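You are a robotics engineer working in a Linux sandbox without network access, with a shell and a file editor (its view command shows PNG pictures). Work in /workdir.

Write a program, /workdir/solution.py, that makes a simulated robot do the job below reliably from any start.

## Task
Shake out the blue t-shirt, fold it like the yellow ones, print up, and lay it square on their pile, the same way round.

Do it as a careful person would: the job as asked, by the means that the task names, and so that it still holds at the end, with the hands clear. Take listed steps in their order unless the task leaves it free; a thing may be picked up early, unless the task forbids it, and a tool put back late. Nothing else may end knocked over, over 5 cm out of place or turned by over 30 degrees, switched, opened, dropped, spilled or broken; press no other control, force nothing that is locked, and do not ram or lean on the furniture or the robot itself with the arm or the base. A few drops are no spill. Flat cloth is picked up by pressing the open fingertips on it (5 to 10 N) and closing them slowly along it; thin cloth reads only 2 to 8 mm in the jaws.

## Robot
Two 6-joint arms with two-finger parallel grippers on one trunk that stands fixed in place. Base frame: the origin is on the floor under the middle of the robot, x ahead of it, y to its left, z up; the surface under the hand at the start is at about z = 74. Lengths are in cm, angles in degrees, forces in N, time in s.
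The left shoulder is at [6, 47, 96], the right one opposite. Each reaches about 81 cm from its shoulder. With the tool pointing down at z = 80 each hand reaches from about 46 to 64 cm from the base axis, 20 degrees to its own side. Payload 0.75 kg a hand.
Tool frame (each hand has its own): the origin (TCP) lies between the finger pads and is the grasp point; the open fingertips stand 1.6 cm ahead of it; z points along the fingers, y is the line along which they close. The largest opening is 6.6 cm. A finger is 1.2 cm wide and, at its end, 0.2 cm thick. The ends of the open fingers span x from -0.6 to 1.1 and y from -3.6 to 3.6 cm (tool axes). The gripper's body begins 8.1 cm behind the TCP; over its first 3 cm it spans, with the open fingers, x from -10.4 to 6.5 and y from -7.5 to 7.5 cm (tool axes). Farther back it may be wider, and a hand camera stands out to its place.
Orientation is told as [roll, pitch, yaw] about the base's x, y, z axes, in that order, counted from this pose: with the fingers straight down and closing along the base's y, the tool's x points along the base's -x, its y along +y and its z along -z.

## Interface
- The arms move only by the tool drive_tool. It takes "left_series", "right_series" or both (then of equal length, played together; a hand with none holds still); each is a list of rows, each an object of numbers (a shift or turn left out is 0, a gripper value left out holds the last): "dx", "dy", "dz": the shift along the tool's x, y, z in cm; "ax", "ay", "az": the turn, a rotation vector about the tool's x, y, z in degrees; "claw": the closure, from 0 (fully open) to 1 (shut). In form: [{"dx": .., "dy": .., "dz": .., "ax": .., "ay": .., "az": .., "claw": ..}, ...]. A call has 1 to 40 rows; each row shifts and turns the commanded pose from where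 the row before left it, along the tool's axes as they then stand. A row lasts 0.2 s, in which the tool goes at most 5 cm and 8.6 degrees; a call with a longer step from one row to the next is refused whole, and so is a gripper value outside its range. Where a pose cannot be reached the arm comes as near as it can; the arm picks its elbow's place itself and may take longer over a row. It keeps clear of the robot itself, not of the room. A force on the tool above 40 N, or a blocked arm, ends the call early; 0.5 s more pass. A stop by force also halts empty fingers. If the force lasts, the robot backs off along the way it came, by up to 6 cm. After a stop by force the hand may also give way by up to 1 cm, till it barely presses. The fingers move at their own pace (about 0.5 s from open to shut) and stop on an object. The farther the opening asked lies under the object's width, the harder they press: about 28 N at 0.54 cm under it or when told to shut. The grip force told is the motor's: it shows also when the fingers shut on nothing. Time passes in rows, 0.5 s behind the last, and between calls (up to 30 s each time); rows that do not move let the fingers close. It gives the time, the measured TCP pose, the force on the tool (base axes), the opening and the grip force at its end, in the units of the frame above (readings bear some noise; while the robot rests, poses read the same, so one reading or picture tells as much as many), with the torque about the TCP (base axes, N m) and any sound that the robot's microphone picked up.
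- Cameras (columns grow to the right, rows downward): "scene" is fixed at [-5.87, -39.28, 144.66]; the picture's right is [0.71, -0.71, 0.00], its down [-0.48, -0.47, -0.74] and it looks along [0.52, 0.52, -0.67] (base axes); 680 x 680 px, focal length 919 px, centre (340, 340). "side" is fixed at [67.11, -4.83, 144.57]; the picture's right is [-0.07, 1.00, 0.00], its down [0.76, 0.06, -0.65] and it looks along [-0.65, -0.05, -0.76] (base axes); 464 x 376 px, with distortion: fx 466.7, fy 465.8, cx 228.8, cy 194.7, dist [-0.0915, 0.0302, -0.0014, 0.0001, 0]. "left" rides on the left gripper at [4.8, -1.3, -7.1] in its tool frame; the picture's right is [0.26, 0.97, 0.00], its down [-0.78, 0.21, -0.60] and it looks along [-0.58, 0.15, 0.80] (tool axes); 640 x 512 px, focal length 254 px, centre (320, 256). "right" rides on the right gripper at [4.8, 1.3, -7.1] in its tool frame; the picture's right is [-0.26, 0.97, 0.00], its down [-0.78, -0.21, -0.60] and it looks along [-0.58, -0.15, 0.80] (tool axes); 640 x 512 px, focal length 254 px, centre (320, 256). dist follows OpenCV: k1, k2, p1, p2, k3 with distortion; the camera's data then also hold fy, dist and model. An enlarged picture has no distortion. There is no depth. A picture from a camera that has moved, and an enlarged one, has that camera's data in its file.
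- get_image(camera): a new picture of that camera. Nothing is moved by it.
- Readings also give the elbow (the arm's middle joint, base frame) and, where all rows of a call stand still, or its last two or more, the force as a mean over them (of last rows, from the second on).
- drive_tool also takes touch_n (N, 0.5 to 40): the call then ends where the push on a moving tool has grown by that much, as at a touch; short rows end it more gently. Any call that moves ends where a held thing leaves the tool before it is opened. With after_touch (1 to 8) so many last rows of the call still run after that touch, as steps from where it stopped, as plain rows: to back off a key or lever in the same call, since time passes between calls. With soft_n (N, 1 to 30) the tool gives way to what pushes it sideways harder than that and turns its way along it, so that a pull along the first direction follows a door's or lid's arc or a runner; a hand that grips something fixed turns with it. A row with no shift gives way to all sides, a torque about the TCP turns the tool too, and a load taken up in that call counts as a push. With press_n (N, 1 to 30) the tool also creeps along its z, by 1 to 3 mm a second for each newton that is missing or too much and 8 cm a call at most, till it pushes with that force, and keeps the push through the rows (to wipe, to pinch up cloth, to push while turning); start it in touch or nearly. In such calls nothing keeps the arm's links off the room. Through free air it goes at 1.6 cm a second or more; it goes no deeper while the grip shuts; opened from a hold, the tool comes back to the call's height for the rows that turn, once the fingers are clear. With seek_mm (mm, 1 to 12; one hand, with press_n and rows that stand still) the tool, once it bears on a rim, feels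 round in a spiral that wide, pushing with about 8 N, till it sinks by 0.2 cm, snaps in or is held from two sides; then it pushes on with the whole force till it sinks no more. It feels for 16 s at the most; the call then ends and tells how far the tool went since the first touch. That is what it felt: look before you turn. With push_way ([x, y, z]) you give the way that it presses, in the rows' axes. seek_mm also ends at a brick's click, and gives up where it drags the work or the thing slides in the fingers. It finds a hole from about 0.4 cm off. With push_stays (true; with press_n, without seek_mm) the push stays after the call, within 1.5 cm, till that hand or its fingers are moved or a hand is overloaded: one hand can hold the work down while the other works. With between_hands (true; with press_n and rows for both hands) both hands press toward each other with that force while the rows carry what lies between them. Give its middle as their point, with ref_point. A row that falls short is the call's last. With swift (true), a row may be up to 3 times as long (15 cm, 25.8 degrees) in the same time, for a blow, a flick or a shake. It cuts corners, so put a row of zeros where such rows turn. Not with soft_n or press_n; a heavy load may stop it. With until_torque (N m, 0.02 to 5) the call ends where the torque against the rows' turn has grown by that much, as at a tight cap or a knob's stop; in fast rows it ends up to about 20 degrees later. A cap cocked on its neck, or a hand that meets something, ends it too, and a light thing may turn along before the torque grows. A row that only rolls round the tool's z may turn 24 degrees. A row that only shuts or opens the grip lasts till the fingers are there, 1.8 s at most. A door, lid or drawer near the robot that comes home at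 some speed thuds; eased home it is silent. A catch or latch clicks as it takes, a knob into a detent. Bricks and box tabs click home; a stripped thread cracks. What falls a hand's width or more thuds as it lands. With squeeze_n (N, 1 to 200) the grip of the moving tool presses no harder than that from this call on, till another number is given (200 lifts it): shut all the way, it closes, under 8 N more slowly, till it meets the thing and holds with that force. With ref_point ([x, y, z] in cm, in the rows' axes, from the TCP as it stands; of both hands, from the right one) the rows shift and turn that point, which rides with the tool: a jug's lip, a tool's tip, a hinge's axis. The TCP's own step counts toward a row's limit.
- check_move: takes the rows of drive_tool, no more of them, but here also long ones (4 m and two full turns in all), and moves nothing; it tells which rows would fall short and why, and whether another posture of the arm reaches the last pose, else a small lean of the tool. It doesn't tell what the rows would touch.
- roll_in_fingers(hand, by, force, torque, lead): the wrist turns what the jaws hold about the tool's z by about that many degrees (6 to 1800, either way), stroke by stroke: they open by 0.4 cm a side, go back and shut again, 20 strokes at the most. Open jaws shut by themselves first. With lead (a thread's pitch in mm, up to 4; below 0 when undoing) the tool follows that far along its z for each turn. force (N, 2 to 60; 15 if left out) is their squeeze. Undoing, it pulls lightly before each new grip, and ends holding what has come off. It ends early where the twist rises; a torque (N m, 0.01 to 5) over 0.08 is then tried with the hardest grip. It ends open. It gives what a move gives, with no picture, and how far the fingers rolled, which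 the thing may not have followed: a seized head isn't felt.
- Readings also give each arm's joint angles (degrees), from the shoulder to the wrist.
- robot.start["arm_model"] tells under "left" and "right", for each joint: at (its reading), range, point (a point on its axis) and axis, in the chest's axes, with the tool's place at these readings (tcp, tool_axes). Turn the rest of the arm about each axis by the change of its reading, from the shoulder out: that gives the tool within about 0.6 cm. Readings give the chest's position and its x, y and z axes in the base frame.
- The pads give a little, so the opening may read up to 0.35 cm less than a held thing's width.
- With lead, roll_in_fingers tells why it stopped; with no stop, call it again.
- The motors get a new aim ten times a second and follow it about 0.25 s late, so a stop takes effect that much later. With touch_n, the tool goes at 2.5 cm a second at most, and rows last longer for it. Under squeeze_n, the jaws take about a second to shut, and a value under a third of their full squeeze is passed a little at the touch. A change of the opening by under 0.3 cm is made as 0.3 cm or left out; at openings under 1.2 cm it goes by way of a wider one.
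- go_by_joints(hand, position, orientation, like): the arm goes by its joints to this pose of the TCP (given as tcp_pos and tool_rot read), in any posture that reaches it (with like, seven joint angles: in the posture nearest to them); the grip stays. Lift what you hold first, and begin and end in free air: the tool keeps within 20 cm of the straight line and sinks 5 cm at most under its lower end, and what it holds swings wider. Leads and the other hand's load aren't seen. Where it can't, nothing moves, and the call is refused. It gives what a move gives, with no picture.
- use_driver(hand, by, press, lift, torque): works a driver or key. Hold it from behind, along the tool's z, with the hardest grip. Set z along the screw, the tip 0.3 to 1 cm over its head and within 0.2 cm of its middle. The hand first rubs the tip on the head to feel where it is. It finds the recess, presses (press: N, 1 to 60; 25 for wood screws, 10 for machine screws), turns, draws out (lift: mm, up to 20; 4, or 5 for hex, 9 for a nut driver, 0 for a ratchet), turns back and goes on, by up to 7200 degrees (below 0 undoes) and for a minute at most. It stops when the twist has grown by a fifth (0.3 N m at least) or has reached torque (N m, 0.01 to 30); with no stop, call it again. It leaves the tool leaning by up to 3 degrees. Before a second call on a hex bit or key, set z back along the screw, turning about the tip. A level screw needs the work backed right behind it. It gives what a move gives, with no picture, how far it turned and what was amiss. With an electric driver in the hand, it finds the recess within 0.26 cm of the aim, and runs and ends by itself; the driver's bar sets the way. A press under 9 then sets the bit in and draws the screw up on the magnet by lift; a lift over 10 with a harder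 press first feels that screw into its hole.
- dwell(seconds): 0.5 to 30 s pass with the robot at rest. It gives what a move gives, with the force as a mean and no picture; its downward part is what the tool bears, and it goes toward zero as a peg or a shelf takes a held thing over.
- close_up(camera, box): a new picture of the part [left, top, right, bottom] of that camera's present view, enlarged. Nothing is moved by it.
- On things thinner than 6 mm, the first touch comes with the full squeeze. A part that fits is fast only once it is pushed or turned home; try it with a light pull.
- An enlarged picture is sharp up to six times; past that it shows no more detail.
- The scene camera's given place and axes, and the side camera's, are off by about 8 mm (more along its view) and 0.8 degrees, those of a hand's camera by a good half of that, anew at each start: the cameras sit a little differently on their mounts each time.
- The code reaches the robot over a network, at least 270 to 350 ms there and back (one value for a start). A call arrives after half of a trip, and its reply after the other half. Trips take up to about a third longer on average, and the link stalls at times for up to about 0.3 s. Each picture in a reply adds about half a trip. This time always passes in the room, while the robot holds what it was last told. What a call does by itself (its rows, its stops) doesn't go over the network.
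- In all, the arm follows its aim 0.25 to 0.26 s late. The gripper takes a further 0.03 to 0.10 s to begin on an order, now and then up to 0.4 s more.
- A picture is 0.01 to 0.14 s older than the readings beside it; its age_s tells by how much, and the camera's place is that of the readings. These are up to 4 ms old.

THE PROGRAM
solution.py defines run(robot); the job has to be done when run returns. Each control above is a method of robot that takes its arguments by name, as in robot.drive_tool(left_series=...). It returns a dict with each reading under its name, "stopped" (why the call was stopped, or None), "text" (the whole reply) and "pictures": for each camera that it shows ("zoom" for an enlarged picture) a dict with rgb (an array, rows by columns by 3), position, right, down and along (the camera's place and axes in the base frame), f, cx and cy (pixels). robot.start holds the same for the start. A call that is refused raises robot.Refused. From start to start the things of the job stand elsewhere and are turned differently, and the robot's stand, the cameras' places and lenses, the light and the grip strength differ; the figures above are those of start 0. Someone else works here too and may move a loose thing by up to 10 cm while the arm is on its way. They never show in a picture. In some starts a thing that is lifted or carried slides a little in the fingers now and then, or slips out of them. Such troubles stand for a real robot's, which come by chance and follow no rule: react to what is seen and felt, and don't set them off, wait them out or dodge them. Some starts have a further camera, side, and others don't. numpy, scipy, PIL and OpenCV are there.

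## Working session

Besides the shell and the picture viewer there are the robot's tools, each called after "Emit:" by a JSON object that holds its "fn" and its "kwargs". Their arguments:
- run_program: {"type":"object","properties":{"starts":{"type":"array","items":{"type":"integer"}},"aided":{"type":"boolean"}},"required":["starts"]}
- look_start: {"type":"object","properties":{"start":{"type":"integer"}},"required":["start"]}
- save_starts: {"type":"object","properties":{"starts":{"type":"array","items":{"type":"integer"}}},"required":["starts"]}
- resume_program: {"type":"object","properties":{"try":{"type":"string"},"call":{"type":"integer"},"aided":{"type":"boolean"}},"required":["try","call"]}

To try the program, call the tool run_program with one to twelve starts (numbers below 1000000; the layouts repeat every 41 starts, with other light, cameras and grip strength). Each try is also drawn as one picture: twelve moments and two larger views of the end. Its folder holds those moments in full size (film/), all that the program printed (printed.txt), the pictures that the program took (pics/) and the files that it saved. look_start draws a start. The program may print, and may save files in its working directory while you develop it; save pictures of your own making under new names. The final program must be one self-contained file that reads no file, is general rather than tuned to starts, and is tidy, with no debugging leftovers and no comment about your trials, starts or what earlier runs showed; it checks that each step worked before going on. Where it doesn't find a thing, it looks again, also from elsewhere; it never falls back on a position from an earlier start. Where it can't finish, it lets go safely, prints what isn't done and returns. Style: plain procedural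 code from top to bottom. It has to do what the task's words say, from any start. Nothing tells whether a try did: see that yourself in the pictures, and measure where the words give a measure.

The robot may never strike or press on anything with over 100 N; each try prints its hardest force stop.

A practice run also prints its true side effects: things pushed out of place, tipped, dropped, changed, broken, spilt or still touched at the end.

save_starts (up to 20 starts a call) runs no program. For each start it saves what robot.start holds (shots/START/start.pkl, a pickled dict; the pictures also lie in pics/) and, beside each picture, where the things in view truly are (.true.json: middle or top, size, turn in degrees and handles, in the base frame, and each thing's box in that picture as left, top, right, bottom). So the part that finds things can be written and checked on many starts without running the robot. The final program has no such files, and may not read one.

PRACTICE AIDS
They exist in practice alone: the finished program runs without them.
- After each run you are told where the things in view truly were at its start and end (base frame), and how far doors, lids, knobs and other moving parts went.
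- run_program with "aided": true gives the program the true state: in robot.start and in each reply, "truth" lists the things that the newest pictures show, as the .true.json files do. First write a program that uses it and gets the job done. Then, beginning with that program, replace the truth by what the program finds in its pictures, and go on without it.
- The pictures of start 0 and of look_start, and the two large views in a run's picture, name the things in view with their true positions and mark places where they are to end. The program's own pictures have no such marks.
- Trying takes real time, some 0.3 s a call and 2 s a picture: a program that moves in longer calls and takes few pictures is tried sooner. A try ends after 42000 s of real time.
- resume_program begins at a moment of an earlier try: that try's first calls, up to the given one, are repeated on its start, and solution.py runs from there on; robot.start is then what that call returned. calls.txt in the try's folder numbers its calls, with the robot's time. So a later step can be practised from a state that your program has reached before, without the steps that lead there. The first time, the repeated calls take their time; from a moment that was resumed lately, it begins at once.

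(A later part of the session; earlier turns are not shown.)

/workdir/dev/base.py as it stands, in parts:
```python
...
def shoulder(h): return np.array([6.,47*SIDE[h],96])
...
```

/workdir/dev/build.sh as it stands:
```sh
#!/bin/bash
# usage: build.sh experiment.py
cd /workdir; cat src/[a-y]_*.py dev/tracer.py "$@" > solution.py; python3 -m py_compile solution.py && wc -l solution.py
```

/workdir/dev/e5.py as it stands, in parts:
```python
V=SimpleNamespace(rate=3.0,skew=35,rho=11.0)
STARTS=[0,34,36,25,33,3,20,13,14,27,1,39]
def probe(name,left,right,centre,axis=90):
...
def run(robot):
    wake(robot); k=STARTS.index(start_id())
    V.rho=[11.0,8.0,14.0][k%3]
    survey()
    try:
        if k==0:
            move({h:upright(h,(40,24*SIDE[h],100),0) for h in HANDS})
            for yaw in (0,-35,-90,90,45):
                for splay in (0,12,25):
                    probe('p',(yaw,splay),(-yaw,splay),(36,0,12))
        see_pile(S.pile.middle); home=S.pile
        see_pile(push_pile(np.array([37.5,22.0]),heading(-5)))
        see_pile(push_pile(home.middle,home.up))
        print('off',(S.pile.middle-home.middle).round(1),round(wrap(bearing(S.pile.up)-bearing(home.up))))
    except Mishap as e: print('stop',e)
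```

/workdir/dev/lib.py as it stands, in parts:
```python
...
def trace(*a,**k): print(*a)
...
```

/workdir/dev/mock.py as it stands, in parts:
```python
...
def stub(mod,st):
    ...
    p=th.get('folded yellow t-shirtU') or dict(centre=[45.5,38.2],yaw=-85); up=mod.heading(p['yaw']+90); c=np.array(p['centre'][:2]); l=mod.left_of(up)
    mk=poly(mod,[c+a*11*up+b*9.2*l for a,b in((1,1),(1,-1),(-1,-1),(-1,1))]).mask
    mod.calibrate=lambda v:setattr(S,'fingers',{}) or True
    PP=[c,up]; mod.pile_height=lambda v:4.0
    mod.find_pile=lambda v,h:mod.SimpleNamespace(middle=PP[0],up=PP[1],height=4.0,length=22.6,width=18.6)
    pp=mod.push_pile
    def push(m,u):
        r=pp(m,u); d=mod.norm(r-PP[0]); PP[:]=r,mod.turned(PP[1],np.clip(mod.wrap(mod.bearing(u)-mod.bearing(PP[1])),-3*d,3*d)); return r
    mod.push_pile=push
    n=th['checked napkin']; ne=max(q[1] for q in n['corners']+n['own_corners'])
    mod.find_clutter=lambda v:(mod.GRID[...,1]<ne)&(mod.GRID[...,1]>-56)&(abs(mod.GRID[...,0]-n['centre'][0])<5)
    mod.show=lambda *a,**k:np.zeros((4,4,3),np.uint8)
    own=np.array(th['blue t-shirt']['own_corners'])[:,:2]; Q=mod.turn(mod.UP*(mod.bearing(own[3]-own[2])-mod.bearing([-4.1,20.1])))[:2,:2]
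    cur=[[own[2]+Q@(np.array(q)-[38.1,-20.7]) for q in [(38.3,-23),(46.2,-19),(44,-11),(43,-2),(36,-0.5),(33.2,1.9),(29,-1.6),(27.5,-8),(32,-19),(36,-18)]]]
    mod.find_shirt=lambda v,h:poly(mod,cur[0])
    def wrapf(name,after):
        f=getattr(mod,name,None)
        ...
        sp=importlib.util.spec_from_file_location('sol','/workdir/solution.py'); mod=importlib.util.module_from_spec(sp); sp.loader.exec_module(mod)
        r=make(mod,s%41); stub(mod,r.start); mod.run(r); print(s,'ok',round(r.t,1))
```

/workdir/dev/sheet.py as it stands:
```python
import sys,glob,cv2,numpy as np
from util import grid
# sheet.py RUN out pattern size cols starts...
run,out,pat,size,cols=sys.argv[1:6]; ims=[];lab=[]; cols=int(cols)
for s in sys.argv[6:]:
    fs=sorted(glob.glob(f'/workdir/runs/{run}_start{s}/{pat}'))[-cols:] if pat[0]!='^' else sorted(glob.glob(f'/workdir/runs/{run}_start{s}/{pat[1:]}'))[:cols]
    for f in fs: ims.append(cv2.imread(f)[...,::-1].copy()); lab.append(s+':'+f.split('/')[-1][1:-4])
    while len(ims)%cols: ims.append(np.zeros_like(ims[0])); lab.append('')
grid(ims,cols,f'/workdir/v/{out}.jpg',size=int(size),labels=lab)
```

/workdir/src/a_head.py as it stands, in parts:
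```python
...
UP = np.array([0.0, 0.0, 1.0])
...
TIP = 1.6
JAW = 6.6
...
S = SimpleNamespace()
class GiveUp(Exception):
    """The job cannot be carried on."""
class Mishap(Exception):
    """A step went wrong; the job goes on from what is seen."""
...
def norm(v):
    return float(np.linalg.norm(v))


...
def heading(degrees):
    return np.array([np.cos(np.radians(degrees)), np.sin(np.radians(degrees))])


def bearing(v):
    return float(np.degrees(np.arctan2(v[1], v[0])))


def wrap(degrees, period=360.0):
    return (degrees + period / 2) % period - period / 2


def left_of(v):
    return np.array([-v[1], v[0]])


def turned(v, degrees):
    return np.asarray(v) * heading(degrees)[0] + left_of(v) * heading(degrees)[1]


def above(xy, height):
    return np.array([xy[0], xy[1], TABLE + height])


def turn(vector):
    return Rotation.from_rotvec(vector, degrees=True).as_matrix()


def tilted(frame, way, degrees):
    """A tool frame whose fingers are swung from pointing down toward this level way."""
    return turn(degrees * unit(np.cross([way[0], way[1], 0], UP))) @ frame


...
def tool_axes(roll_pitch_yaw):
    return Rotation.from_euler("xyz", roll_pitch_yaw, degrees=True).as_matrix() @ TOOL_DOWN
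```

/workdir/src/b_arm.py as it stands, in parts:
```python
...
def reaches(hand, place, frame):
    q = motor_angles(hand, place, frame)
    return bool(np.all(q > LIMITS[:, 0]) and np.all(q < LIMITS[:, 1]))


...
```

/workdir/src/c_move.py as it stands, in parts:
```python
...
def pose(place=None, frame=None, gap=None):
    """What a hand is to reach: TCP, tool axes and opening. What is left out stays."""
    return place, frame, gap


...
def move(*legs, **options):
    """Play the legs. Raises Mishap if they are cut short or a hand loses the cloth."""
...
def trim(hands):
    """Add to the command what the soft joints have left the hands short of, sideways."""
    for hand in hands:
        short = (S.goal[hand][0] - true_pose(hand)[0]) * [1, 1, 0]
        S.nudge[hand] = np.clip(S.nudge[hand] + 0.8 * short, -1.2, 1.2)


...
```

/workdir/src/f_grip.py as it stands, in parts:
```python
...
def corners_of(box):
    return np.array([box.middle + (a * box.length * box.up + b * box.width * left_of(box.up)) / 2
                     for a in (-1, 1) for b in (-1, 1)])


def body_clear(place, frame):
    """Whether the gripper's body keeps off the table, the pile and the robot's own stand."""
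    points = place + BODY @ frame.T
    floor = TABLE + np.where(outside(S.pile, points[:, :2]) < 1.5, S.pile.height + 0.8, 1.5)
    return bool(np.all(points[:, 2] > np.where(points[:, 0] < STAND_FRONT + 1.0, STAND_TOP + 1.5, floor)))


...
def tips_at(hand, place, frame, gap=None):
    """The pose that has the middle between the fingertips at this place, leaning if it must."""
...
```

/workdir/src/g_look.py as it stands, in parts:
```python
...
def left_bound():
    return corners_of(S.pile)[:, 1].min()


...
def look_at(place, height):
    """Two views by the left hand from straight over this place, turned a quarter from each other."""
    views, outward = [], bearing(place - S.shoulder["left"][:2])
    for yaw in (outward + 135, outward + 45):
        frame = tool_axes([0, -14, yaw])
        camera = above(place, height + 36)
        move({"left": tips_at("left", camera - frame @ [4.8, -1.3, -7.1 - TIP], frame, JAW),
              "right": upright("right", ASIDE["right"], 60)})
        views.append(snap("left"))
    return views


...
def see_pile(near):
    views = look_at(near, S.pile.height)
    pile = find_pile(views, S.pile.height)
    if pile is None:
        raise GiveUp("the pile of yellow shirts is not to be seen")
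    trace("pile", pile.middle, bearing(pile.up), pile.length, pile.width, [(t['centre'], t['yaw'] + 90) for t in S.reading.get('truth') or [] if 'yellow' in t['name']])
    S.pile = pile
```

```bash
cd /workdir; cat > src/j_pile.py <<'E'
# ---------------------------------------------------------------- onto the pile

def push_pile(shift, angle):
    """Slide the pile sideways and turn it, with the left hand's open fingertips low on its side."""
    pile = S.pile
    inward = left_of(pile.up) * np.sign(shift @ left_of(pile.up))
    wanted = wrap(bearing(shift) - angle / 2 - bearing(inward))
    skew = np.clip(wanted, -V.skew, V.skew)
    shift = turned(shift, skew - wanted) * heading(skew - wanted)[0]
    aside = -pile.width / 2 * np.tan(np.radians(skew)) - V.rho ** 2 * np.radians(angle) / norm(shift)
    contact = np.clip(aside, 5.0 - pile.length / 2, pile.length / 2 - 5.0) * left_of(inward) - (pile.width / 2 + 0.8) * inward

    def path(frame):
        stops = [(0.0, 4.0, 16.0), (0.0, 3.0, 4.0), (0.0, 2.5, 0.8), (0.0, 1.0, 0.8)]
        stops += [(share, 0.0, 0.8) for share in (0.0, 0.25, 0.5, 0.75, 1.0)] + [(1.0, 2.5, 1.5), (1.0, 3.0, 14.0)]
        for share, back, height in stops:
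            place = (pile.middle + share * turned(shift, (share - 1) * angle / 2)
                     + turned(contact - back * inward, share * angle))
            now = turn(UP * share * angle) @ frame
            yield above(place, height) - TIP * now[:, 2], now

    frames = [tilted(tool_axes([0, 0, bearing(inward) + flip]), inward, lean)
              for lean in (15, 8, 25, 0, -8, -16) for flip in (0, 180)]
    fitting = [frame for frame in frames if all(reaches("left", *stop) for stop in list(path(frame))[1:-1])
               and all(body_clear(*stop) for stop in list(path(frame))[1:5])]
    trace("push", shift, angle, skew, aside, bearing(inward), len(fitting))
    if not fitting:
        raise Mishap("the pile's side is out of reach")
    legs = [{"left": pose(*stop, JAW)} for stop in path(fitting[0])]
    move(*legs[:2])
    trim(["left"])
    move(*[leg | {"step": 1.8} for leg in legs[2:-1]], legs[-1])
    return pile.middle + shift


def far_reach(pile):
    """How far the right hand has to reach to lay a shirt on this pile."""
    return norm(pile.middle + 13 * pile.up - 8 * left_of(pile.up) - S.shoulder["right"][:2])


def draw_pile_near(bound):
    """Slide the pile toward the right hand until that reaches its far end, but not past y = bound."""
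    options = [(max(far_reach(S.pile), 76.0), 0.0, 0.0, 0.0)]
    for far in range(3, 30):
        for skew in (0, -18, -35):
            for angle in range(0, -min(45, int(V.rate * far)), -3):
                way = bearing(S.pile.up) - 90 + skew + angle / 2
                pile = SimpleNamespace(**vars(S.pile) | {"middle": S.pile.middle + far * heading(way),
                                                         "up": turned(S.pile.up, angle)})
                if np.all(corners_of(pile).min(0) > [25.0, bound]):
                    cost = max(far_reach(pile), 74.0) + 0.1 * far - 0.03 * angle - 0.01 * skew
                    options.append((cost, far, way, angle))
    cost, far, way, angle = min(options)
    trace("draw", far_reach(S.pile), cost, far, way, angle)
    if far:
        see_pile(push_pile(far * heading(way), angle))
    trace("reach", far_reach(S.pile), left_bound())


E
python3 - <<'E'
s=open('/workdir/dev/e5.py').read()
s=s.replace("STARTS=[0,34,36,25,33,3,20,13,14,27,1,39]","STARTS=[0,3,36,1,39,8,24,28,23,31,19,16]\nif 'mock' in os.getcwd(): STARTS+=list(range(41))")
s=s.replace("""        see_pile(push_pile(np.array([37.5,22.0]),heading(-5)))
        see_pile(push_pile(home.middle,home.up))
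""","""        draw_pile_near(8.0); r=far_reach(S.pile)
        if norm(home.middle-S.pile.middle)>2: see_pile(push_pile(home.middle-S.pile.middle,wrap(bearing(home.up)-bearing(S.pile.up))))
""").replace("print('off',","print('reach',round(r),'off',")
open('/workdir/dev/e5.py','w').write(s)
s=open('/workdir/dev/mock.py').read()
a=s.index("    def push(m,u):"); b=s.index("    mod.push_pile=push")
s=s[:a]+"""    def push(sh,a):
        r=pp(sh,a); PP[:]=r,mod.turned(PP[1],a); return r
"""+s[b:]
s=s.replace("print(s,'ok',round(r.t,1))","print('  ',s,'ok',round(r.t,1),end=' | ')")
open('/workdir/dev/mock.py','w').write(s)
E
bash dev/build.sh dev/e5.py; cd dev; python3 mock.py $(seq 0 39); echo; for s in 0 3 36 1 39 34 25; do grep -h 'push\|draw' /tmp/mock_start$s/trace.txt; done
```

```text
941 solution.py
reach 74 off [0. 0.] 0
   0 ok 73.3 | reach 74 off [0. 0.] 0
   1 ok 68.8 | reach 74 off [0. 0.] 0
   2 ok 65.5 | reach 86 off [0. 0.] 0
   3 ok 33.5 | reach 74 off [0. 0.] 0
   4 ok 68.8 | reach 74 off [0. 0.] 0
   5 ok 71.3 | reach 74 off [0. 0.] 0
   6 ok 67.3 | reach 74 off [0. 0.] 0
   7 ok 70.4 | reach 74 off [0. 0.] 0
   8 ok 68.5 | reach 74 off [0. 0.] 0
   9 ok 72.0 | reach 74 off [0. 0.] 0
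   10 ok 66.1 | reach 74 off [0. 0.] 0
   11 ok 70.3 | reach 74 off [0. 0.] 0
   12 ok 66.9 | reach 74 off [0. 0.] 0
   13 ok 69.8 | reach 74 off [0. 0.] 0
   14 ok 69.3 | reach 75 off [0. 0.] 0
   15 ok 66.7 | reach 77 off [0. 0.] 0
   16 ok 64.9 | reach 74 off [0. 0.] 0
   17 ok 67.5 | reach 73 off [0. 0.] 0
   18 ok 73.0 | reach 73 off [0. 0.] 0
   19 ok 68.5 | reach 74 off [0. 0.] 0
   20 ok 70.7 | reach 74 off [0. 0.] 0
   21 ok 68.1 | reach 74 off [0. 0.] 0
   22 ok 71.1 | reach 74 off [0. 0.] 0
   23 ok 73.8 | reach 73 off [0. 0.] 0
   24 ok 69.1 | reach 80 off [0. 0.] 0
   25 ok 33.5 | reach 74 off [0. 0.] 0
   26 ok 33.5 | reach 73 off [0. 0.] 0
   27 ok 68.3 | reach 74 off [0. 0.] 0
   28 ok 68.5 | reach 74 off [0. 0.] 0
   29 ok 72.2 | reach 74 off [0. 0.] 0
   30 ok 68.1 | reach 74 off [0. 0.] 0
   31 ok 68.1 | reach 74 off [0. 0.] 0
   32 ok 68.1 | reach 74 off [0. 0.] 0
   33 ok 69.9 | reach 74 off [0. 0.] 0
   34 ok 70.5 | reach 73 off [0. 0.] 0
   35 ok 66.5 | reach 87 off [0. 0.] 0
   36 ok 64.3 | reach 74 off [0. 0.] 0
   37 ok 68.3 | reach 74 off [0. 0.] 0
   38 ok 69.9 | reach 73 off [0. 0.] 0
   39 ok 67.7 | 
draw 95.26 76.48 14 -109.00 -30
push [ -4.56 -13.24] -30 -18.00 7.55 -76.00 12
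push [ 4.56 13.24] 30.00 -18.00 -1.50 74.00 12
draw 85.71 85.71 0.00 0.00 0.00
draw 91.11 88.23 3 -93.00 -6
push [-0.16 -3.  ] -6 -35.00 13.35 -55.00 12
push [0.16 3.  ] 6.00 -35.00 -0.33 119.00 6
draw 81.16 74.95 5 -121.50 -9
push [-2.61 -4.26] -9 -18.00 6.82 -99.00 12
push [2.61 4.26] 9.00 -18.00 -0.78 72.00 12
draw 86.81 75.78 8 -121.50 -21
push [-4.18 -6.82] -21 -35.00 9.44 -76.00 12
push [4.18 6.82] 21.00 -35.00 3.58 83.00 10
draw 98.36 76.94 15 -103.00 -42
push [ -3.37 -14.62] -42 -18.00 6.15 -64.00 12
push [ 3.37 14.62] 42.00 -18.00 -0.11 74.00 12
draw 79.76 79.76 0.00 0.00 0.00
```

Emit:
{"fn": "run_program", "kwargs": {"starts": [0,36,1,39,8,24,28,23,31], "aided": true}}

```text
start 0: the program crashed; ended at 87 s after 53 calls; force stops 0; side effects: guest pile was pushed out of place; picture: runs/007_start0/film.png
truly, at the start (base frame, cm): blue t-shirt middle [36.7, -9.7, 77.2], its own corners (two of the hem, then the upper outer ends) [[29.1, -7.5, 74.1], [36.2, -9.2, 74.1], [38.1, -20.7, 74.1], [34.0, -0.6, 74.1]], the middle of its top edge [43.9, -14.6, 74.5], 21% lying open; checked napkin middle [40.2, -43.4, 76.5], its own corners [[38.0, -43.2, 75.2], [38.1, -31.9, 74.4], [40.0, -54.7, 77.2], [36.7, -49.5, 74.0]], 19% lying open; folded yellow t-shirt middle [45.3, 36.2, 77.1], turned -76.0 degrees; folded yellow t-shirt middle [46.6, 36.3, 75.0], turned -79.0 degrees
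truly, at the end (base frame, cm): blue t-shirt middle [36.7, -9.7, 77.2], its own corners (two of the hem, then the upper outer ends) [[29.1, -7.5, 74.1], [36.2, -9.2, 74.1], [38.1, -20.7, 74.1], [34.0, -0.6, 74.1]], the middle of its top edge [43.9, -14.6, 74.5], 21% lying open; folded yellow t-shirt middle [37.0, 27.3, 77.1], turned -97.0 degrees; folded yellow t-shirt middle [37.8, 25.8, 75.0], turned -99.0 degrees; checked napkin middle [40.2, -43.4, 76.5], its own corners [[38.0, -43.2, 75.2], [38.1, -31.9, 74.4], [40.0, -54.7, 77.2], [36.7, -49.5, 74.0]], 19% lying open
Traceback (most recent call last):
  File "solution.py", line 938, in run
    draw_pile_near(8.0); r=far_reach(S.pile)
    ~~~~~~~~~~~~~~^^^^^
  File "solution.py", line 854, in draw_pile_near
    see_pile(push_pile(far * heading(way), angle))
    ~~~~~~~~^^^^^^^^^^^^^^^^^^^^^^^^^^^^^^^^^^^^^^
  File "solution.py", line 794, in see_pile
    raise GiveUp("the pile of yellow shirts is not to be seen")
<run_path>.GiveUp: the pile of yellow shirts is not to be seen

start 36: the program crashed; ended at 49 s after 30 calls; force stops 0; side effects: none; picture: runs/007_start36/film.png
truly, at the start (base frame, cm): blue t-shirt middle [37.4, -8.3, 77.2], its own corners (two of the hem, then the upper outer ends) [[29.8, -5.9, 74.1], [36.9, -7.8, 74.1], [38.5, -19.3, 74.1], [35.0, 0.8, 74.1]], the middle of its top edge [44.4, -13.4, 74.5], 20% lying open; folded yellow t-shirt middle [45.8, 24.7, 77.1], turned -55.0 degrees; folded yellow t-shirt middle [46.9, 24.3, 75.0], turned -58.0 degrees; checked napkin middle [40.2, -43.4, 76.5], its own corners [[38.0, -43.2, 75.2], [38.1, -31.9, 74.4], [40.0, -54.7, 77.2], [36.7, -49.5, 74.0]], 19% lying open
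truly, at the end (base frame, cm): blue t-shirt middle [37.4, -8.3, 77.2], its own corners (two of the hem, then the upper outer ends) [[29.8, -5.9, 74.1], [36.9, -7.8, 74.1], [38.5, -19.3, 74.1], [35.0, 0.8, 74.1]], the middle of its top edge [44.4, -13.4, 74.5], 20% lying open; folded yellow t-shirt middle [45.8, 24.7, 77.1], turned -55.0 degrees; folded yellow t-shirt middle [46.9, 24.3, 75.0], turned -58.0 degrees; checked napkin middle [40.2, -43.4, 76.5], its own corners [[38.0, -43.2, 75.2], [38.1, -31.9, 74.4], [40.0, -54.7, 77.2], [36.7, -49.5, 74.0]], 19% lying open
Traceback (most recent call last):
  File "solution.py", line 937, in run
    see_pile(S.pile.middle); home=S.pile
    ~~~~~~~~^^^^^^^^^^^^^^^
  File "solution.py", line 794, in see_pile
    raise GiveUp("the pile of yellow shirts is not to be seen")
<run_path>.GiveUp: the pile of yellow shirts is not to be seen

start 1: the program crashed; ended at 79 s after 37 calls; force stops 0; side effects: none; picture: runs/007_start1/film.png
truly, at the start (base frame, cm): blue t-shirt middle [41.2, -16.0, 77.2], its own corners (two of the hem, then the upper outer ends) [[33.4, -17.7, 74.1], [40.4, -15.8, 74.1], [47.5, -25.0, 74.1], [34.6, -9.3, 74.1]], the middle of its top edge [49.8, -17.0, 74.5], 20% lying open; checked napkin middle [40.2, -53.4, 76.5], its own corners [[38.0, -53.2, 75.2], [38.1, -41.9, 74.4], [40.0, -64.7, 77.2], [36.7, -59.5, 74.0]], 19% lying open; folded yellow t-shirt middle [46.2, 25.4, 77.1], turned -99.0 degrees; folded yellow t-shirt middle [47.0, 23.9, 75.0], turned -102.0 degrees
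truly, at the end (base frame, cm): blue t-shirt middle [41.2, -16.0, 77.2], its own corners (two of the hem, then the upper outer ends) [[33.4, -17.7, 74.1], [40.4, -15.8, 74.1], [47.5, -25.0, 74.1], [34.6, -9.3, 74.1]], the middle of its top edge [49.8, -17.0, 74.5], 20% lying open; folded yellow t-shirt middle [45.4, 24.7, 77.1], turned -102.0 degrees; folded yellow t-shirt middle [46.2, 23.4, 75.0], turned -104.0 degrees; checked napkin middle [40.2, -53.4, 76.5], its own corners [[38.0, -53.2, 75.2], [38.1, -41.9, 74.4], [40.0, -64.7, 77.2], [36.7, -59.5, 74.0]], 19% lying open
Traceback (most recent call last):
  File "solution.py", line 938, in run
    draw_pile_near(8.0); r=far_reach(S.pile)
    ~~~~~~~~~~~~~~^^^^^
  File "solution.py", line 854, in draw_pile_near
    see_pile(push_pile(far * heading(way), angle))
    ~~~~~~~~^^^^^^^^^^^^^^^^^^^^^^^^^^^^^^^^^^^^^^
  File "solution.py", line 794, in see_pile
    raise GiveUp("the pile of yellow shirts is not to be seen")
<run_path>.GiveUp: the pile of yellow shirts is not to be seen

start 39: the program crashed; ended at 75 s after 37 calls; force stops 0; side effects: none; picture: runs/007_start39/film.png
truly, at the start (base frame, cm): blue t-shirt middle [36.7, -10.2, 77.2], its own corners (two of the hem, then the upper outer ends) [[28.9, -11.8, 74.1], [35.9, -10.0, 74.1], [42.9, -19.3, 74.1], [30.2, -3.4, 74.1]], the middle of its top edge [45.3, -11.3, 74.5], 21% lying open; checked napkin middle [40.2, -53.4, 76.5], its own corners [[38.0, -53.2, 75.2], [38.1, -41.9, 74.4], [40.0, -64.7, 77.2], [36.7, -59.5, 74.0]], 19% lying open; folded yellow t-shirt middle [45.3, 25.7, 77.1], turned -76.0 degrees; folded yellow t-shirt middle [46.7, 25.8, 75.0], turned -79.0 degrees
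truly, at the end (base frame, cm): blue t-shirt middle [36.7, -10.2, 77.2], its own corners (two of the hem, then the upper outer ends) [[28.9, -11.8, 74.1], [35.9, -10.0, 74.1], [42.9, -19.3, 74.1], [30.2, -3.4, 74.1]], the middle of its top edge [45.3, -11.3, 74.5], 21% lying open; folded yellow t-shirt middle [43.2, 23.3, 77.1], turned -82.0 degrees; folded yellow t-shirt middle [44.5, 23.2, 75.0], turned -85.0 degrees; checked napkin middle [40.2, -53.4, 76.5], its own corners [[38.0, -53.2, 75.2], [38.1, -41.9, 74.4], [40.0, -64.7, 77.2], [36.7, -59.5, 74.0]], 19% lying open
Traceback (most recent call last):
  File "solution.py", line 938, in run
    draw_pile_near(8.0); r=far_reach(S.pile)
    ~~~~~~~~~~~~~~^^^^^
  File "solution.py", line 854, in draw_pile_near
    see_pile(push_pile(far * heading(way), angle))
    ~~~~~~~~^^^^^^^^^^^^^^^^^^^^^^^^^^^^^^^^^^^^^^
  File "solution.py", line 794, in see_pile
    raise GiveUp("the pile of yellow shirts is not to be seen")
<run_path>.GiveUp: the pile of yellow shirts is not to be seen

start 8: the program crashed; ended at 75 s after 37 calls; force stops 0; side effects: none; picture: runs/007_start8/film.png
truly, at the start (base frame, cm): blue t-shirt middle [32.9, -12.1, 77.2], its own corners (two of the hem, then the upper outer ends) [[25.8, -15.7, 74.1], [32.1, -12.1, 74.1], [41.4, -19.2, 74.1], [24.8, -7.3, 74.1]], the middle of its top edge [41.5, -10.8, 74.5], 20% lying open; checked napkin middle [35.2, -48.4, 76.5], its own corners [[33.0, -48.2, 75.2], [33.1, -36.9, 74.4], [35.0, -59.7, 77.2], [31.7, -54.5, 74.0]], 19% lying open; folded yellow t-shirt middle [41.1, 32.0, 77.1], turned -88.0 degrees; folded yellow t-shirt middle [42.2, 31.4, 75.0], turned -90.0 degrees
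truly, at the end (base frame, cm): blue t-shirt middle [32.9, -12.1, 77.2], its own corners (two of the hem, then the upper outer ends) [[25.8, -15.7, 74.1], [32.1, -12.1, 74.1], [41.4, -19.2, 74.1], [24.8, -7.3, 74.1]], the middle of its top edge [41.5, -10.8, 74.5], 20% lying open; folded yellow t-shirt middle [37.4, 29.2, 77.1], turned -98.0 degrees; folded yellow t-shirt middle [38.4, 27.7, 75.0], turned -101.0 degrees; checked napkin middle [35.2, -48.4, 76.5], its own corners [[33.0, -48.2, 75.2], [33.1, -36.9, 74.4], [35.0, -59.7, 77.2], [31.7, -54.5, 74.0]], 19% lying open
Traceback (most recent call last):
  File "solution.py", line 938, in run
    draw_pile_near(8.0); r=far_reach(S.pile)
    ~~~~~~~~~~~~~~^^^^^
  File "solution.py", line 854, in draw_pile_near
    see_pile(push_pile(far * heading(way), angle))
    ~~~~~~~~^^^^^^^^^^^^^^^^^^^^^^^^^^^^^^^^^^^^^^
  File "solution.py", line 794, in see_pile
    raise GiveUp("the pile of yellow shirts is not to be seen")
<run_path>.GiveUp: the pile of yellow shirts is not to be seen

start 24: the program crashed; ended at 77 s after 37 calls; force stops 0; side effects: guest pile was pushed out of place; picture: runs/007_start24/film.png
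truly, at the start (base frame, cm): blue t-shirt middle [31.4, -12.4, 77.2], its own corners (two of the hem, then the upper outer ends) [[23.5, -11.6, 74.1], [30.8, -12.0, 74.1], [34.8, -22.9, 74.1], [27.2, -4.0, 74.1]], the middle of its top edge [39.4, -16.0, 74.5], 20% lying open; checked napkin middle [35.2, -48.4, 76.5], its own corners [[33.0, -48.2, 75.2], [33.1, -36.9, 74.4], [35.0, -59.7, 77.2], [31.7, -54.5, 74.0]], 19% lying open; folded yellow t-shirt middle [41.1, 32.7, 77.1], turned -93.0 degrees; folded yellow t-shirt middle [42.1, 31.6, 75.0], turned -95.0 degrees
truly, at the end (base frame, cm): blue t-shirt middle [31.4, -12.4, 77.2], its own corners (two of the hem, then the upper outer ends) [[23.5, -11.6, 74.1], [30.8, -12.0, 74.1], [34.8, -22.9, 74.1], [27.2, -4.0, 74.1]], the middle of its top edge [39.4, -16.0, 74.5], 20% lying open; folded yellow t-shirt middle [36.9, 29.8, 77.1], turned -104.0 degrees; folded yellow t-shirt middle [37.5, 28.6, 75.0], turned -106.0 degrees; checked napkin middle [35.2, -48.4, 76.5], its own corners [[33.0, -48.2, 75.2], [33.1, -36.9, 74.4], [35.0, -59.7, 77.2], [31.7, -54.5, 74.0]], 19% lying open
Traceback (most recent call last):
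  File "solution.py", line 938, in run
    draw_pile_near(8.0); r=far_reach(S.pile)
    ~~~~~~~~~~~~~~^^^^^
  File "solution.py", line 854, in draw_pile_near
    see_pile(push_pile(far * heading(way), angle))
    ~~~~~~~~^^^^^^^^^^^^^^^^^^^^^^^^^^^^^^^^^^^^^^
  File "solution.py", line 794, in see_pile
    raise GiveUp("the pile of yellow shirts is not to be seen")
<run_path>.GiveUp: the pile of yellow shirts is not to be seen

start 28: the program crashed; ended at 50 s after 30 calls; force stops 0; side effects: none; picture: runs/007_start28/film.png
truly, at the start (base frame, cm): blue t-shirt middle [31.8, -11.5, 77.2], its own corners (two of the hem, then the upper outer ends) [[24.4, -14.4, 74.1], [31.0, -11.4, 74.1], [39.5, -19.4, 74.1], [24.2, -5.9, 74.1]], the middle of its top edge [40.5, -11.1, 74.5], 20% lying open; folded yellow t-shirt middle [41.0, 33.1, 77.1], turned -104.0 degrees; folded yellow t-shirt middle [41.7, 32.0, 75.0], turned -107.0 degrees; checked napkin middle [35.2, -43.4, 76.5], its own corners [[33.0, -43.2, 75.2], [33.1, -31.9, 74.4], [35.0, -54.7, 77.2], [31.7, -49.5, 74.0]], 19% lying open
truly, at the end (base frame, cm): blue t-shirt middle [31.8, -11.5, 77.2], its own corners (two of the hem, then the upper outer ends) [[24.4, -14.4, 74.1], [31.0, -11.4, 74.1], [39.5, -19.4, 74.1], [24.2, -5.9, 74.1]], the middle of its top edge [40.5, -11.1, 74.5], 20% lying open; folded yellow t-shirt middle [41.0, 33.1, 77.1], turned -104.0 degrees; folded yellow t-shirt middle [41.7, 32.0, 75.0], turned -107.0 degrees; checked napkin middle [35.2, -43.4, 76.5], its own corners [[33.0, -43.2, 75.2], [33.1, -31.9, 74.4], [35.0, -54.7, 77.2], [31.7, -49.5, 74.0]], 19% lying open
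Traceback (most recent call last):
  File "solution.py", line 937, in run
    see_pile(S.pile.middle); home=S.pile
    ~~~~~~~~^^^^^^^^^^^^^^^
  File "solution.py", line 794, in see_pile
    raise GiveUp("the pile of yellow shirts is not to be seen")
<run_path>.GiveUp: the pile of yellow shirts is not to be seen

start 23: the program crashed; ended at 76 s after 37 calls; force stops 0; side effects: guest pile was pushed out of place; picture: runs/007_start23/film.png
truly, at the start (base frame, cm): blue t-shirt middle [38.9, -9.9, 77.2], its own corners (two of the hem, then the upper outer ends) [[31.0, -9.4, 74.1], [38.3, -9.5, 74.1], [42.7, -20.3, 74.1], [34.3, -1.6, 74.1]], the middle of its top edge [47.0, -13.1, 74.5], 21% lying open; folded yellow t-shirt middle [45.4, 38.0, 77.1], turned -89.0 degrees; folded yellow t-shirt middle [46.5, 37.2, 75.0], turned -91.0 degrees; checked napkin middle [40.2, -43.4, 76.5], its own corners [[38.0, -43.2, 75.2], [38.1, -31.9, 74.4], [40.0, -54.7, 77.2], [36.7, -49.5, 74.0]], 19% lying open
truly, at the end (base frame, cm): blue t-shirt middle [38.9, -9.9, 77.2], its own corners (two of the hem, then the upper outer ends) [[31.0, -9.4, 74.1], [38.3, -9.5, 74.1], [42.7, -20.3, 74.1], [34.3, -1.6, 74.1]], the middle of its top edge [47.0, -13.1, 74.5], 21% lying open; folded yellow t-shirt middle [35.9, 28.9, 77.1], turned -120.0 degrees; folded yellow t-shirt middle [37.6, 28.5, 75.0], turned -122.0 degrees; checked napkin middle [40.2, -43.4, 76.5], its own corners [[38.0, -43.2, 75.2], [38.1, -31.9, 74.4], [40.0, -54.7, 77.2], [36.7, -49.5, 74.0]], 19% lying open
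Traceback (most recent call last):
  File "solution.py", line 938, in run
    draw_pile_near(8.0); r=far_reach(S.pile)
    ~~~~~~~~~~~~~~^^^^^
  File "solution.py", line 854, in draw_pile_near
    see_pile(push_pile(far * heading(way), angle))
    ~~~~~~~~^^^^^^^^^^^^^^^^^^^^^^^^^^^^^^^^^^^^^^
  File "solution.py", line 794, in see_pile
    raise GiveUp("the pile of yellow shirts is not to be seen")
<run_path>.GiveUp: the pile of yellow shirts is not to be seen

start 31: the program ran to its end; ended at 80 s after 39 calls; force stops 1, the hardest at 63 N; side effects: guest pile was pushed out of place; guest pile is still touched; picture: runs/007_start31/film.png
truly, at the start (base frame, cm): blue t-shirt middle [39.4, -10.7, 77.2], its own corners (two of the hem, then the upper outer ends) [[32.3, -14.3, 74.1], [38.6, -10.7, 74.1], [47.9, -17.8, 74.1], [31.3, -5.9, 74.1]], the middle of its top edge [48.0, -9.5, 74.5], 21% lying open; folded yellow t-shirt middle [45.7, 30.6, 77.1], turned -75.0 degrees; folded yellow t-shirt middle [47.1, 30.7, 75.0], turned -78.0 degrees; checked napkin middle [40.2, -43.4, 76.5], its own corners [[38.0, -43.2, 75.2], [38.1, -31.9, 74.4], [40.0, -54.7, 77.2], [36.7, -49.5, 74.0]], 19% lying open
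truly, at the end (base frame, cm): blue t-shirt middle [39.4, -10.7, 77.2], its own corners (two of the hem, then the upper outer ends) [[32.3, -14.3, 74.1], [38.6, -10.7, 74.1], [47.9, -17.8, 74.1], [31.3, -5.9, 74.1]], the middle of its top edge [48.0, -9.5, 74.5], 21% lying open; folded yellow t-shirt middle [40.6, 24.9, 76.8], turned -87.0 degrees; folded yellow t-shirt middle [41.8, 24.2, 75.0], turned -90.0 degrees; leaflet middle [34.1, 11.2, 55.8], turned 90.0 degrees; checked napkin middle [40.2, -43.4, 76.5], its own corners [[38.0, -43.2, 75.2], [38.1, -31.9, 74.4], [40.0, -54.7, 77.2], [36.7, -49.5, 74.0]], 19% lying open
stop stopped in row 3 (left hand): the force on the tool passed its limit at 63 N (the readings are from after the stop); the commanded pose is now the measured one
```

```bash
cd /workdir/dev; cat ../runs/007_start0/probe.txt | cut -c1-420; for s in 0 31 23 8; do echo == $s; grep -h '^pile\|^push\|^draw\|^reach' ../runs/007_start$s/trace.txt | cut -c1-220; done; tail -12 ../runs/007_start31/trace.txt; python3 sheet.py 007 a 'v*.png' 420 4 31 36 23 && echo ok
```

```text
p (0, 0) (0, 0) gap at span 20: 5.0
   every row is in reach
p (0, 12) (0, 12) gap at span 20: 9.4
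   every row is in reach
p (0, 25) (0, 25) gap at span 20: 13.0
   every row is in reach
p (-35, 0) (35, 0) gap at span 20: 3.2
   every row is in reach
p (-35, 12) (35, 12) gap at span 20: 7.6
   every row is in reach
p (-35, 25) (35, 25) gap at span 20: 12.9
   every row is in reach
p (-90, 0) (90, 0) gap at span 20: -0.8
   every row is in reach
p (-90, 12) (90, 12) gap at span 20: 3.7
   every row is in reach
p (-90, 25) (90, 25) gap at span 20: 9.3
   every row is in reach
p (90, 0) (-90, 0) gap at span 20: 7.0
   every row is in reach
p (90, 12) (-90, 12) gap at span 20: 10.4
   every row is in reach
p (90, 25) (-90, 25) gap at span 20: 14.6
   every row is in reach
p (45, 0) (-45, 0) gap at span 20: 4.4
   left hand would fall short: row 28 (row 28: the arm would meet the other arm; short by 0.4 cm and 0.0 degrees; another posture of the arm reaches the last pose)
p (45, 12) (-45, 12) gap at span 20: 8.8
   every row is in reach
p (45, 25) (-45, 25) gap at span 20: 14.1
   every row is in reach
== 0
pile [45.39 35.85] 14.04 4.00 22.23 19.12 -31.60
pile [47.07 40.5 ] -23.07 24.70 14.82 [([45.3, 36.2, 77.1], 14.0), ([46.6, 36.3, 75.0], 11.0)]
draw 90.12 75.68 15 -116.07 -6
push [ -6.59 -13.47] -6 0.00 0.84 -113.07 12
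== 31
pile [46.09 30.5 ] 14.04 4.00 22.07 18.78 -31.40
pile [47.89 34.71] -25.41 24.73 15.41 [([45.7, 30.6, 77.1], 15.0), ([47.1, 30.7, 75.0], 12.0)]
draw 85.25 75.18 10 -118.41 -6
push [-4.76 -8.8 ] -6 0.00 1.27 -115.41 12
pile [43.15 29.51] -30.11 24.50 13.78 [([40.6, 24.9, 77.1], 3.0), ([41.8, 24.2, 75.0], 0.0)]
reach 77.12 17.40
push [4.74 5.21] 4.71 -14.53 0.37 59.89 12
== 23
pile [44.9 37.4] 0.00 4.00 22.10 19.10 -31.80
pile [46.95 42.81] -25.68 24.24 12.56 [([45.4, 38.0, 77.1], 1.0)]
draw 91.37 75.78 16 -118.68 -6
push [ -7.68 -14.04] -6 0.00 1.28 -115.68 12
== 8
pile [41.15 31.35] 1.85 3.50 22.30 18.83 -36.60
pile [43.53 35.99] -33.02 24.91 14.11 [([41.1, 32.0, 77.1], 2.0), ([42.2, 31.4, 75.0], 0.0)]
draw 82.04 74.88 7 -126.02 -6
push [-4.12 -5.66] -6 0.00 2.93 -123.02 12
#37 snap left
pile [43.15 29.51] -30.11 24.50 13.78 [([40.6, 24.9, 77.1], 3.0), ([41.8, 24.2, 75.0], 0.0)]
reach 77.12 17.40
push [4.74 5.21] 4.71 -14.53 0.37 59.89 12
#38 move 9 real 217 t 77.9 
      l goal [37.3 20.1 79.5] err [-0.  -0.5  0.3] tilt 15 F [0.8, -1.8, 3.6] w 6.59
      r goal [ 36. -24. 108.] err [ 0.2  0.1 -1. ] tilt 2 F [1.9, 0.7, 0.6] w 6.59
      own [[32.3, -14.3, 74.1], [38.6, -10.7, 74.1], [47.9, -17.8, 74.1], [31.3, -5.9, 74.1]] neck [48.0, -9.5, 74.5] open 0.21
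#39 move 17 real 225 t 79.7 stopped in row 3 (left hand): the force on the tool passed its limit at 63 N (the readings are from after the stop); the commanded pose is now the measured one
      l goal [42.8 24.8 89.5] err [ -5.5  -5.1 -10.2] tilt 15 F [-2.8, 0.7, 6.5] w 6.59
      r goal [ 36. -24. 108.] err [ 0.2  0.1 -1. ] tilt 2 F [-1.5, -0.9, -0.5] w 6.59
      own [[32.3, -14.3, 74.1], [38.6, -10.7, 74.1], [47.9, -17.8, 74.1], [31.3, -5.9, 74.1]] neck [48.0, -9.5, 74.5] open 0.21
ok
```

View /workdir/v/a.jpg

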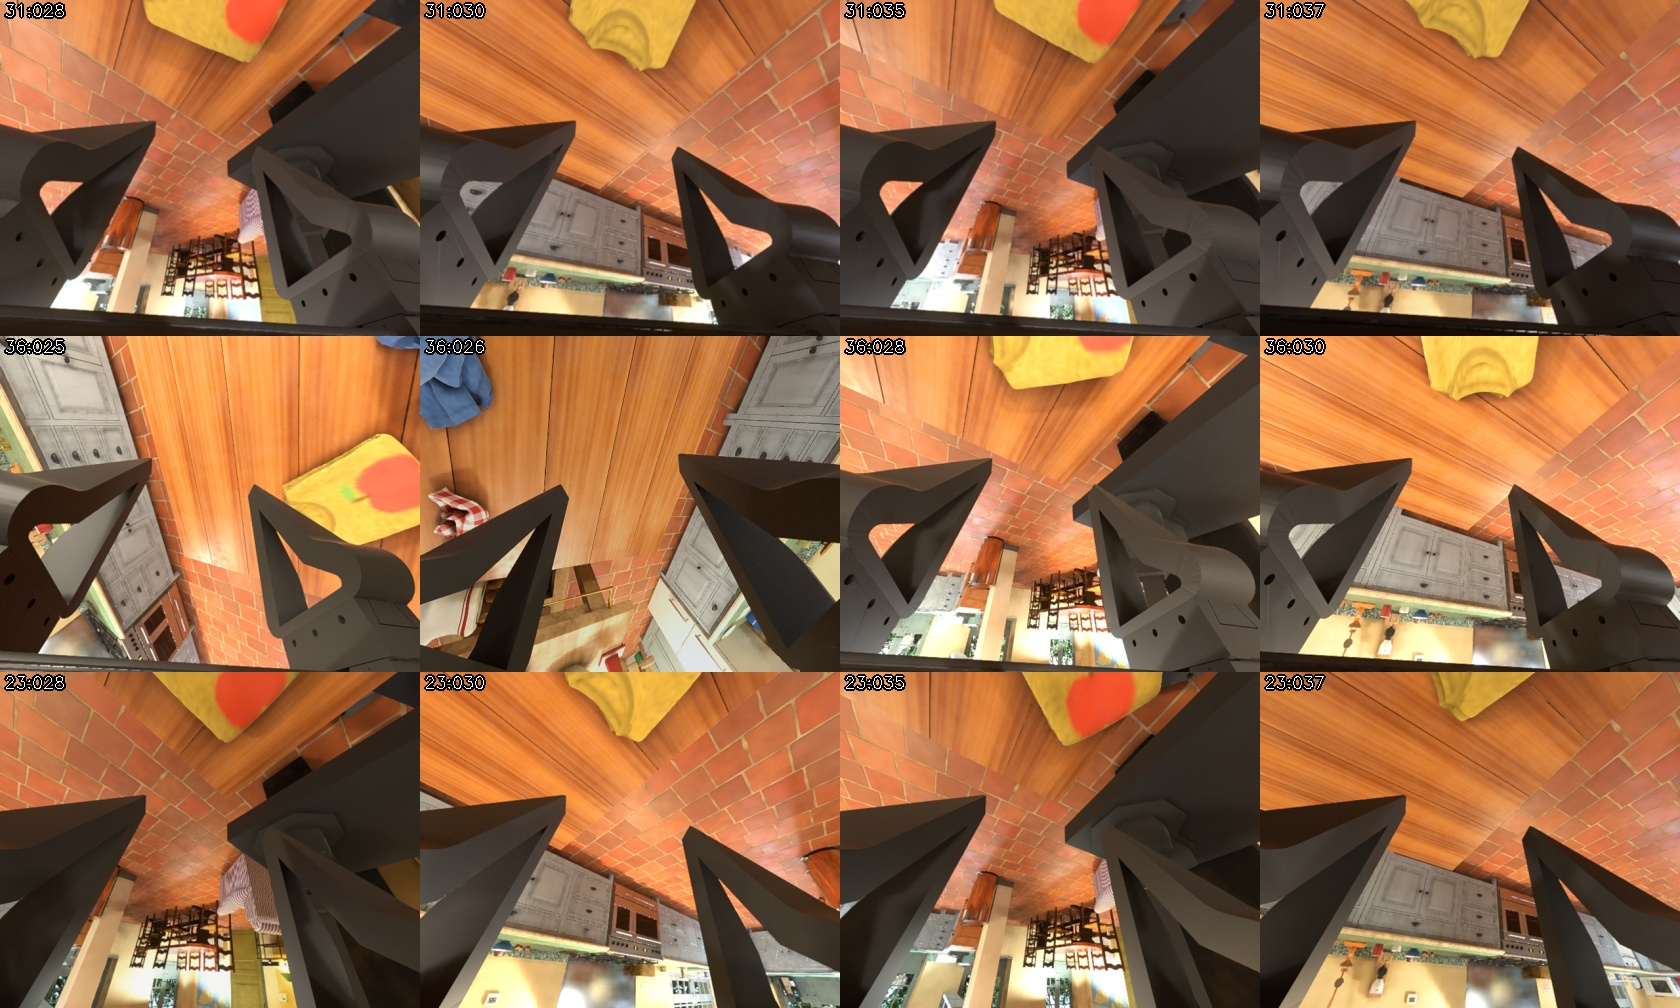

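```bash
cd /workdir; python3 - <<'E'
def sub(f,a,b):
    s=open(f).read(); assert a in s,(f,a); open(f,'w').write(s.replace(a,b))
sub('src/g_look.py','frame = tool_axes([0, -14, yaw])','frame = tool_axes([0, 16, yaw])')
sub('src/g_look.py','for yaw in (outward + 135, outward + 45):','for yaw in (outward + 135, outward + 75):')
sub('src/g_look.py','turned a quarter from each other','turned against each other')
sub('src/g_look.py','''    if pile is None:
        raise GiveUp("the pile of yellow shirts is not to be seen")
    trace''','''    if pile is None or max(abs(pile.length - S.pile.length), abs(pile.width - S.pile.width)) > 2.0:
        raise GiveUp("the pile of yellow shirts is not to be seen")
    trace''')
sub('src/j_pile.py','(0.0, 3.0, 4.0), (0.0, 2.5, 0.8)','(0.0, 3.0, pile.height + 3), (0.0, 2.5, 0.8)')
sub('src/j_pile.py','''leg | {"step": 1.8}''','''leg | {"step": 1.5}''')
sub('dev/e5.py','''        if k==0:
''','''        if False:
''')
sub('dev/e5.py','''    except Mishap as e: print('stop',e)''','''        if k in (0,1):
            c=S.pile.middle; f=tool_axes([0,0,0]); at=lambda d,h,a=0:{'left':tips_at('left',above(c+d,S.pile.height+h),tool_axes([0,0,a]),JAW),'step':1.0}
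            move(at(0,12)|{'step':4},at(0,2)|{'step':3}); move(at(0,-0.6),at(0,-0.6)); move(at(0,-0.6,-20)); move(at(np.array([0,-4]),-0.6,-20)); move(at(np.array([0,-4]),8,-20)|{'step':4}); see_pile(c)
    except Exception as e: print('stop',str(e)[:80])''')
sub('dev/e5.py','STARTS=[0,3,36,1,39,8,24,28,23,31,19,16]','STARTS=[8,1,39,0,23,31]')
E
bash dev/build.sh dev/e5.py; cd dev; python3 mock.py 8 1 39 0 23 31 26 33
```

```text
944 solution.py
reach 74 off [0. 0.] 0
   8 ok 87.3 | reach 74 off [0. 0.] 0
   1 ok 85.7 | reach 73 off [0. 0.] 0
   39 ok 63.7 | reach 74 off [0. 0.] 0
   0 ok 66.7 | reach 74 off [0. 0.] 0
   23 ok 72.6 | reach 74 off [0. 0.] 0
   31 ok 71.0 | reach 74 off [0. 0.] 0
   26 ok 32.5 | reach 74 off [0. 0.] 0
   33 ok 71.4 | 
```

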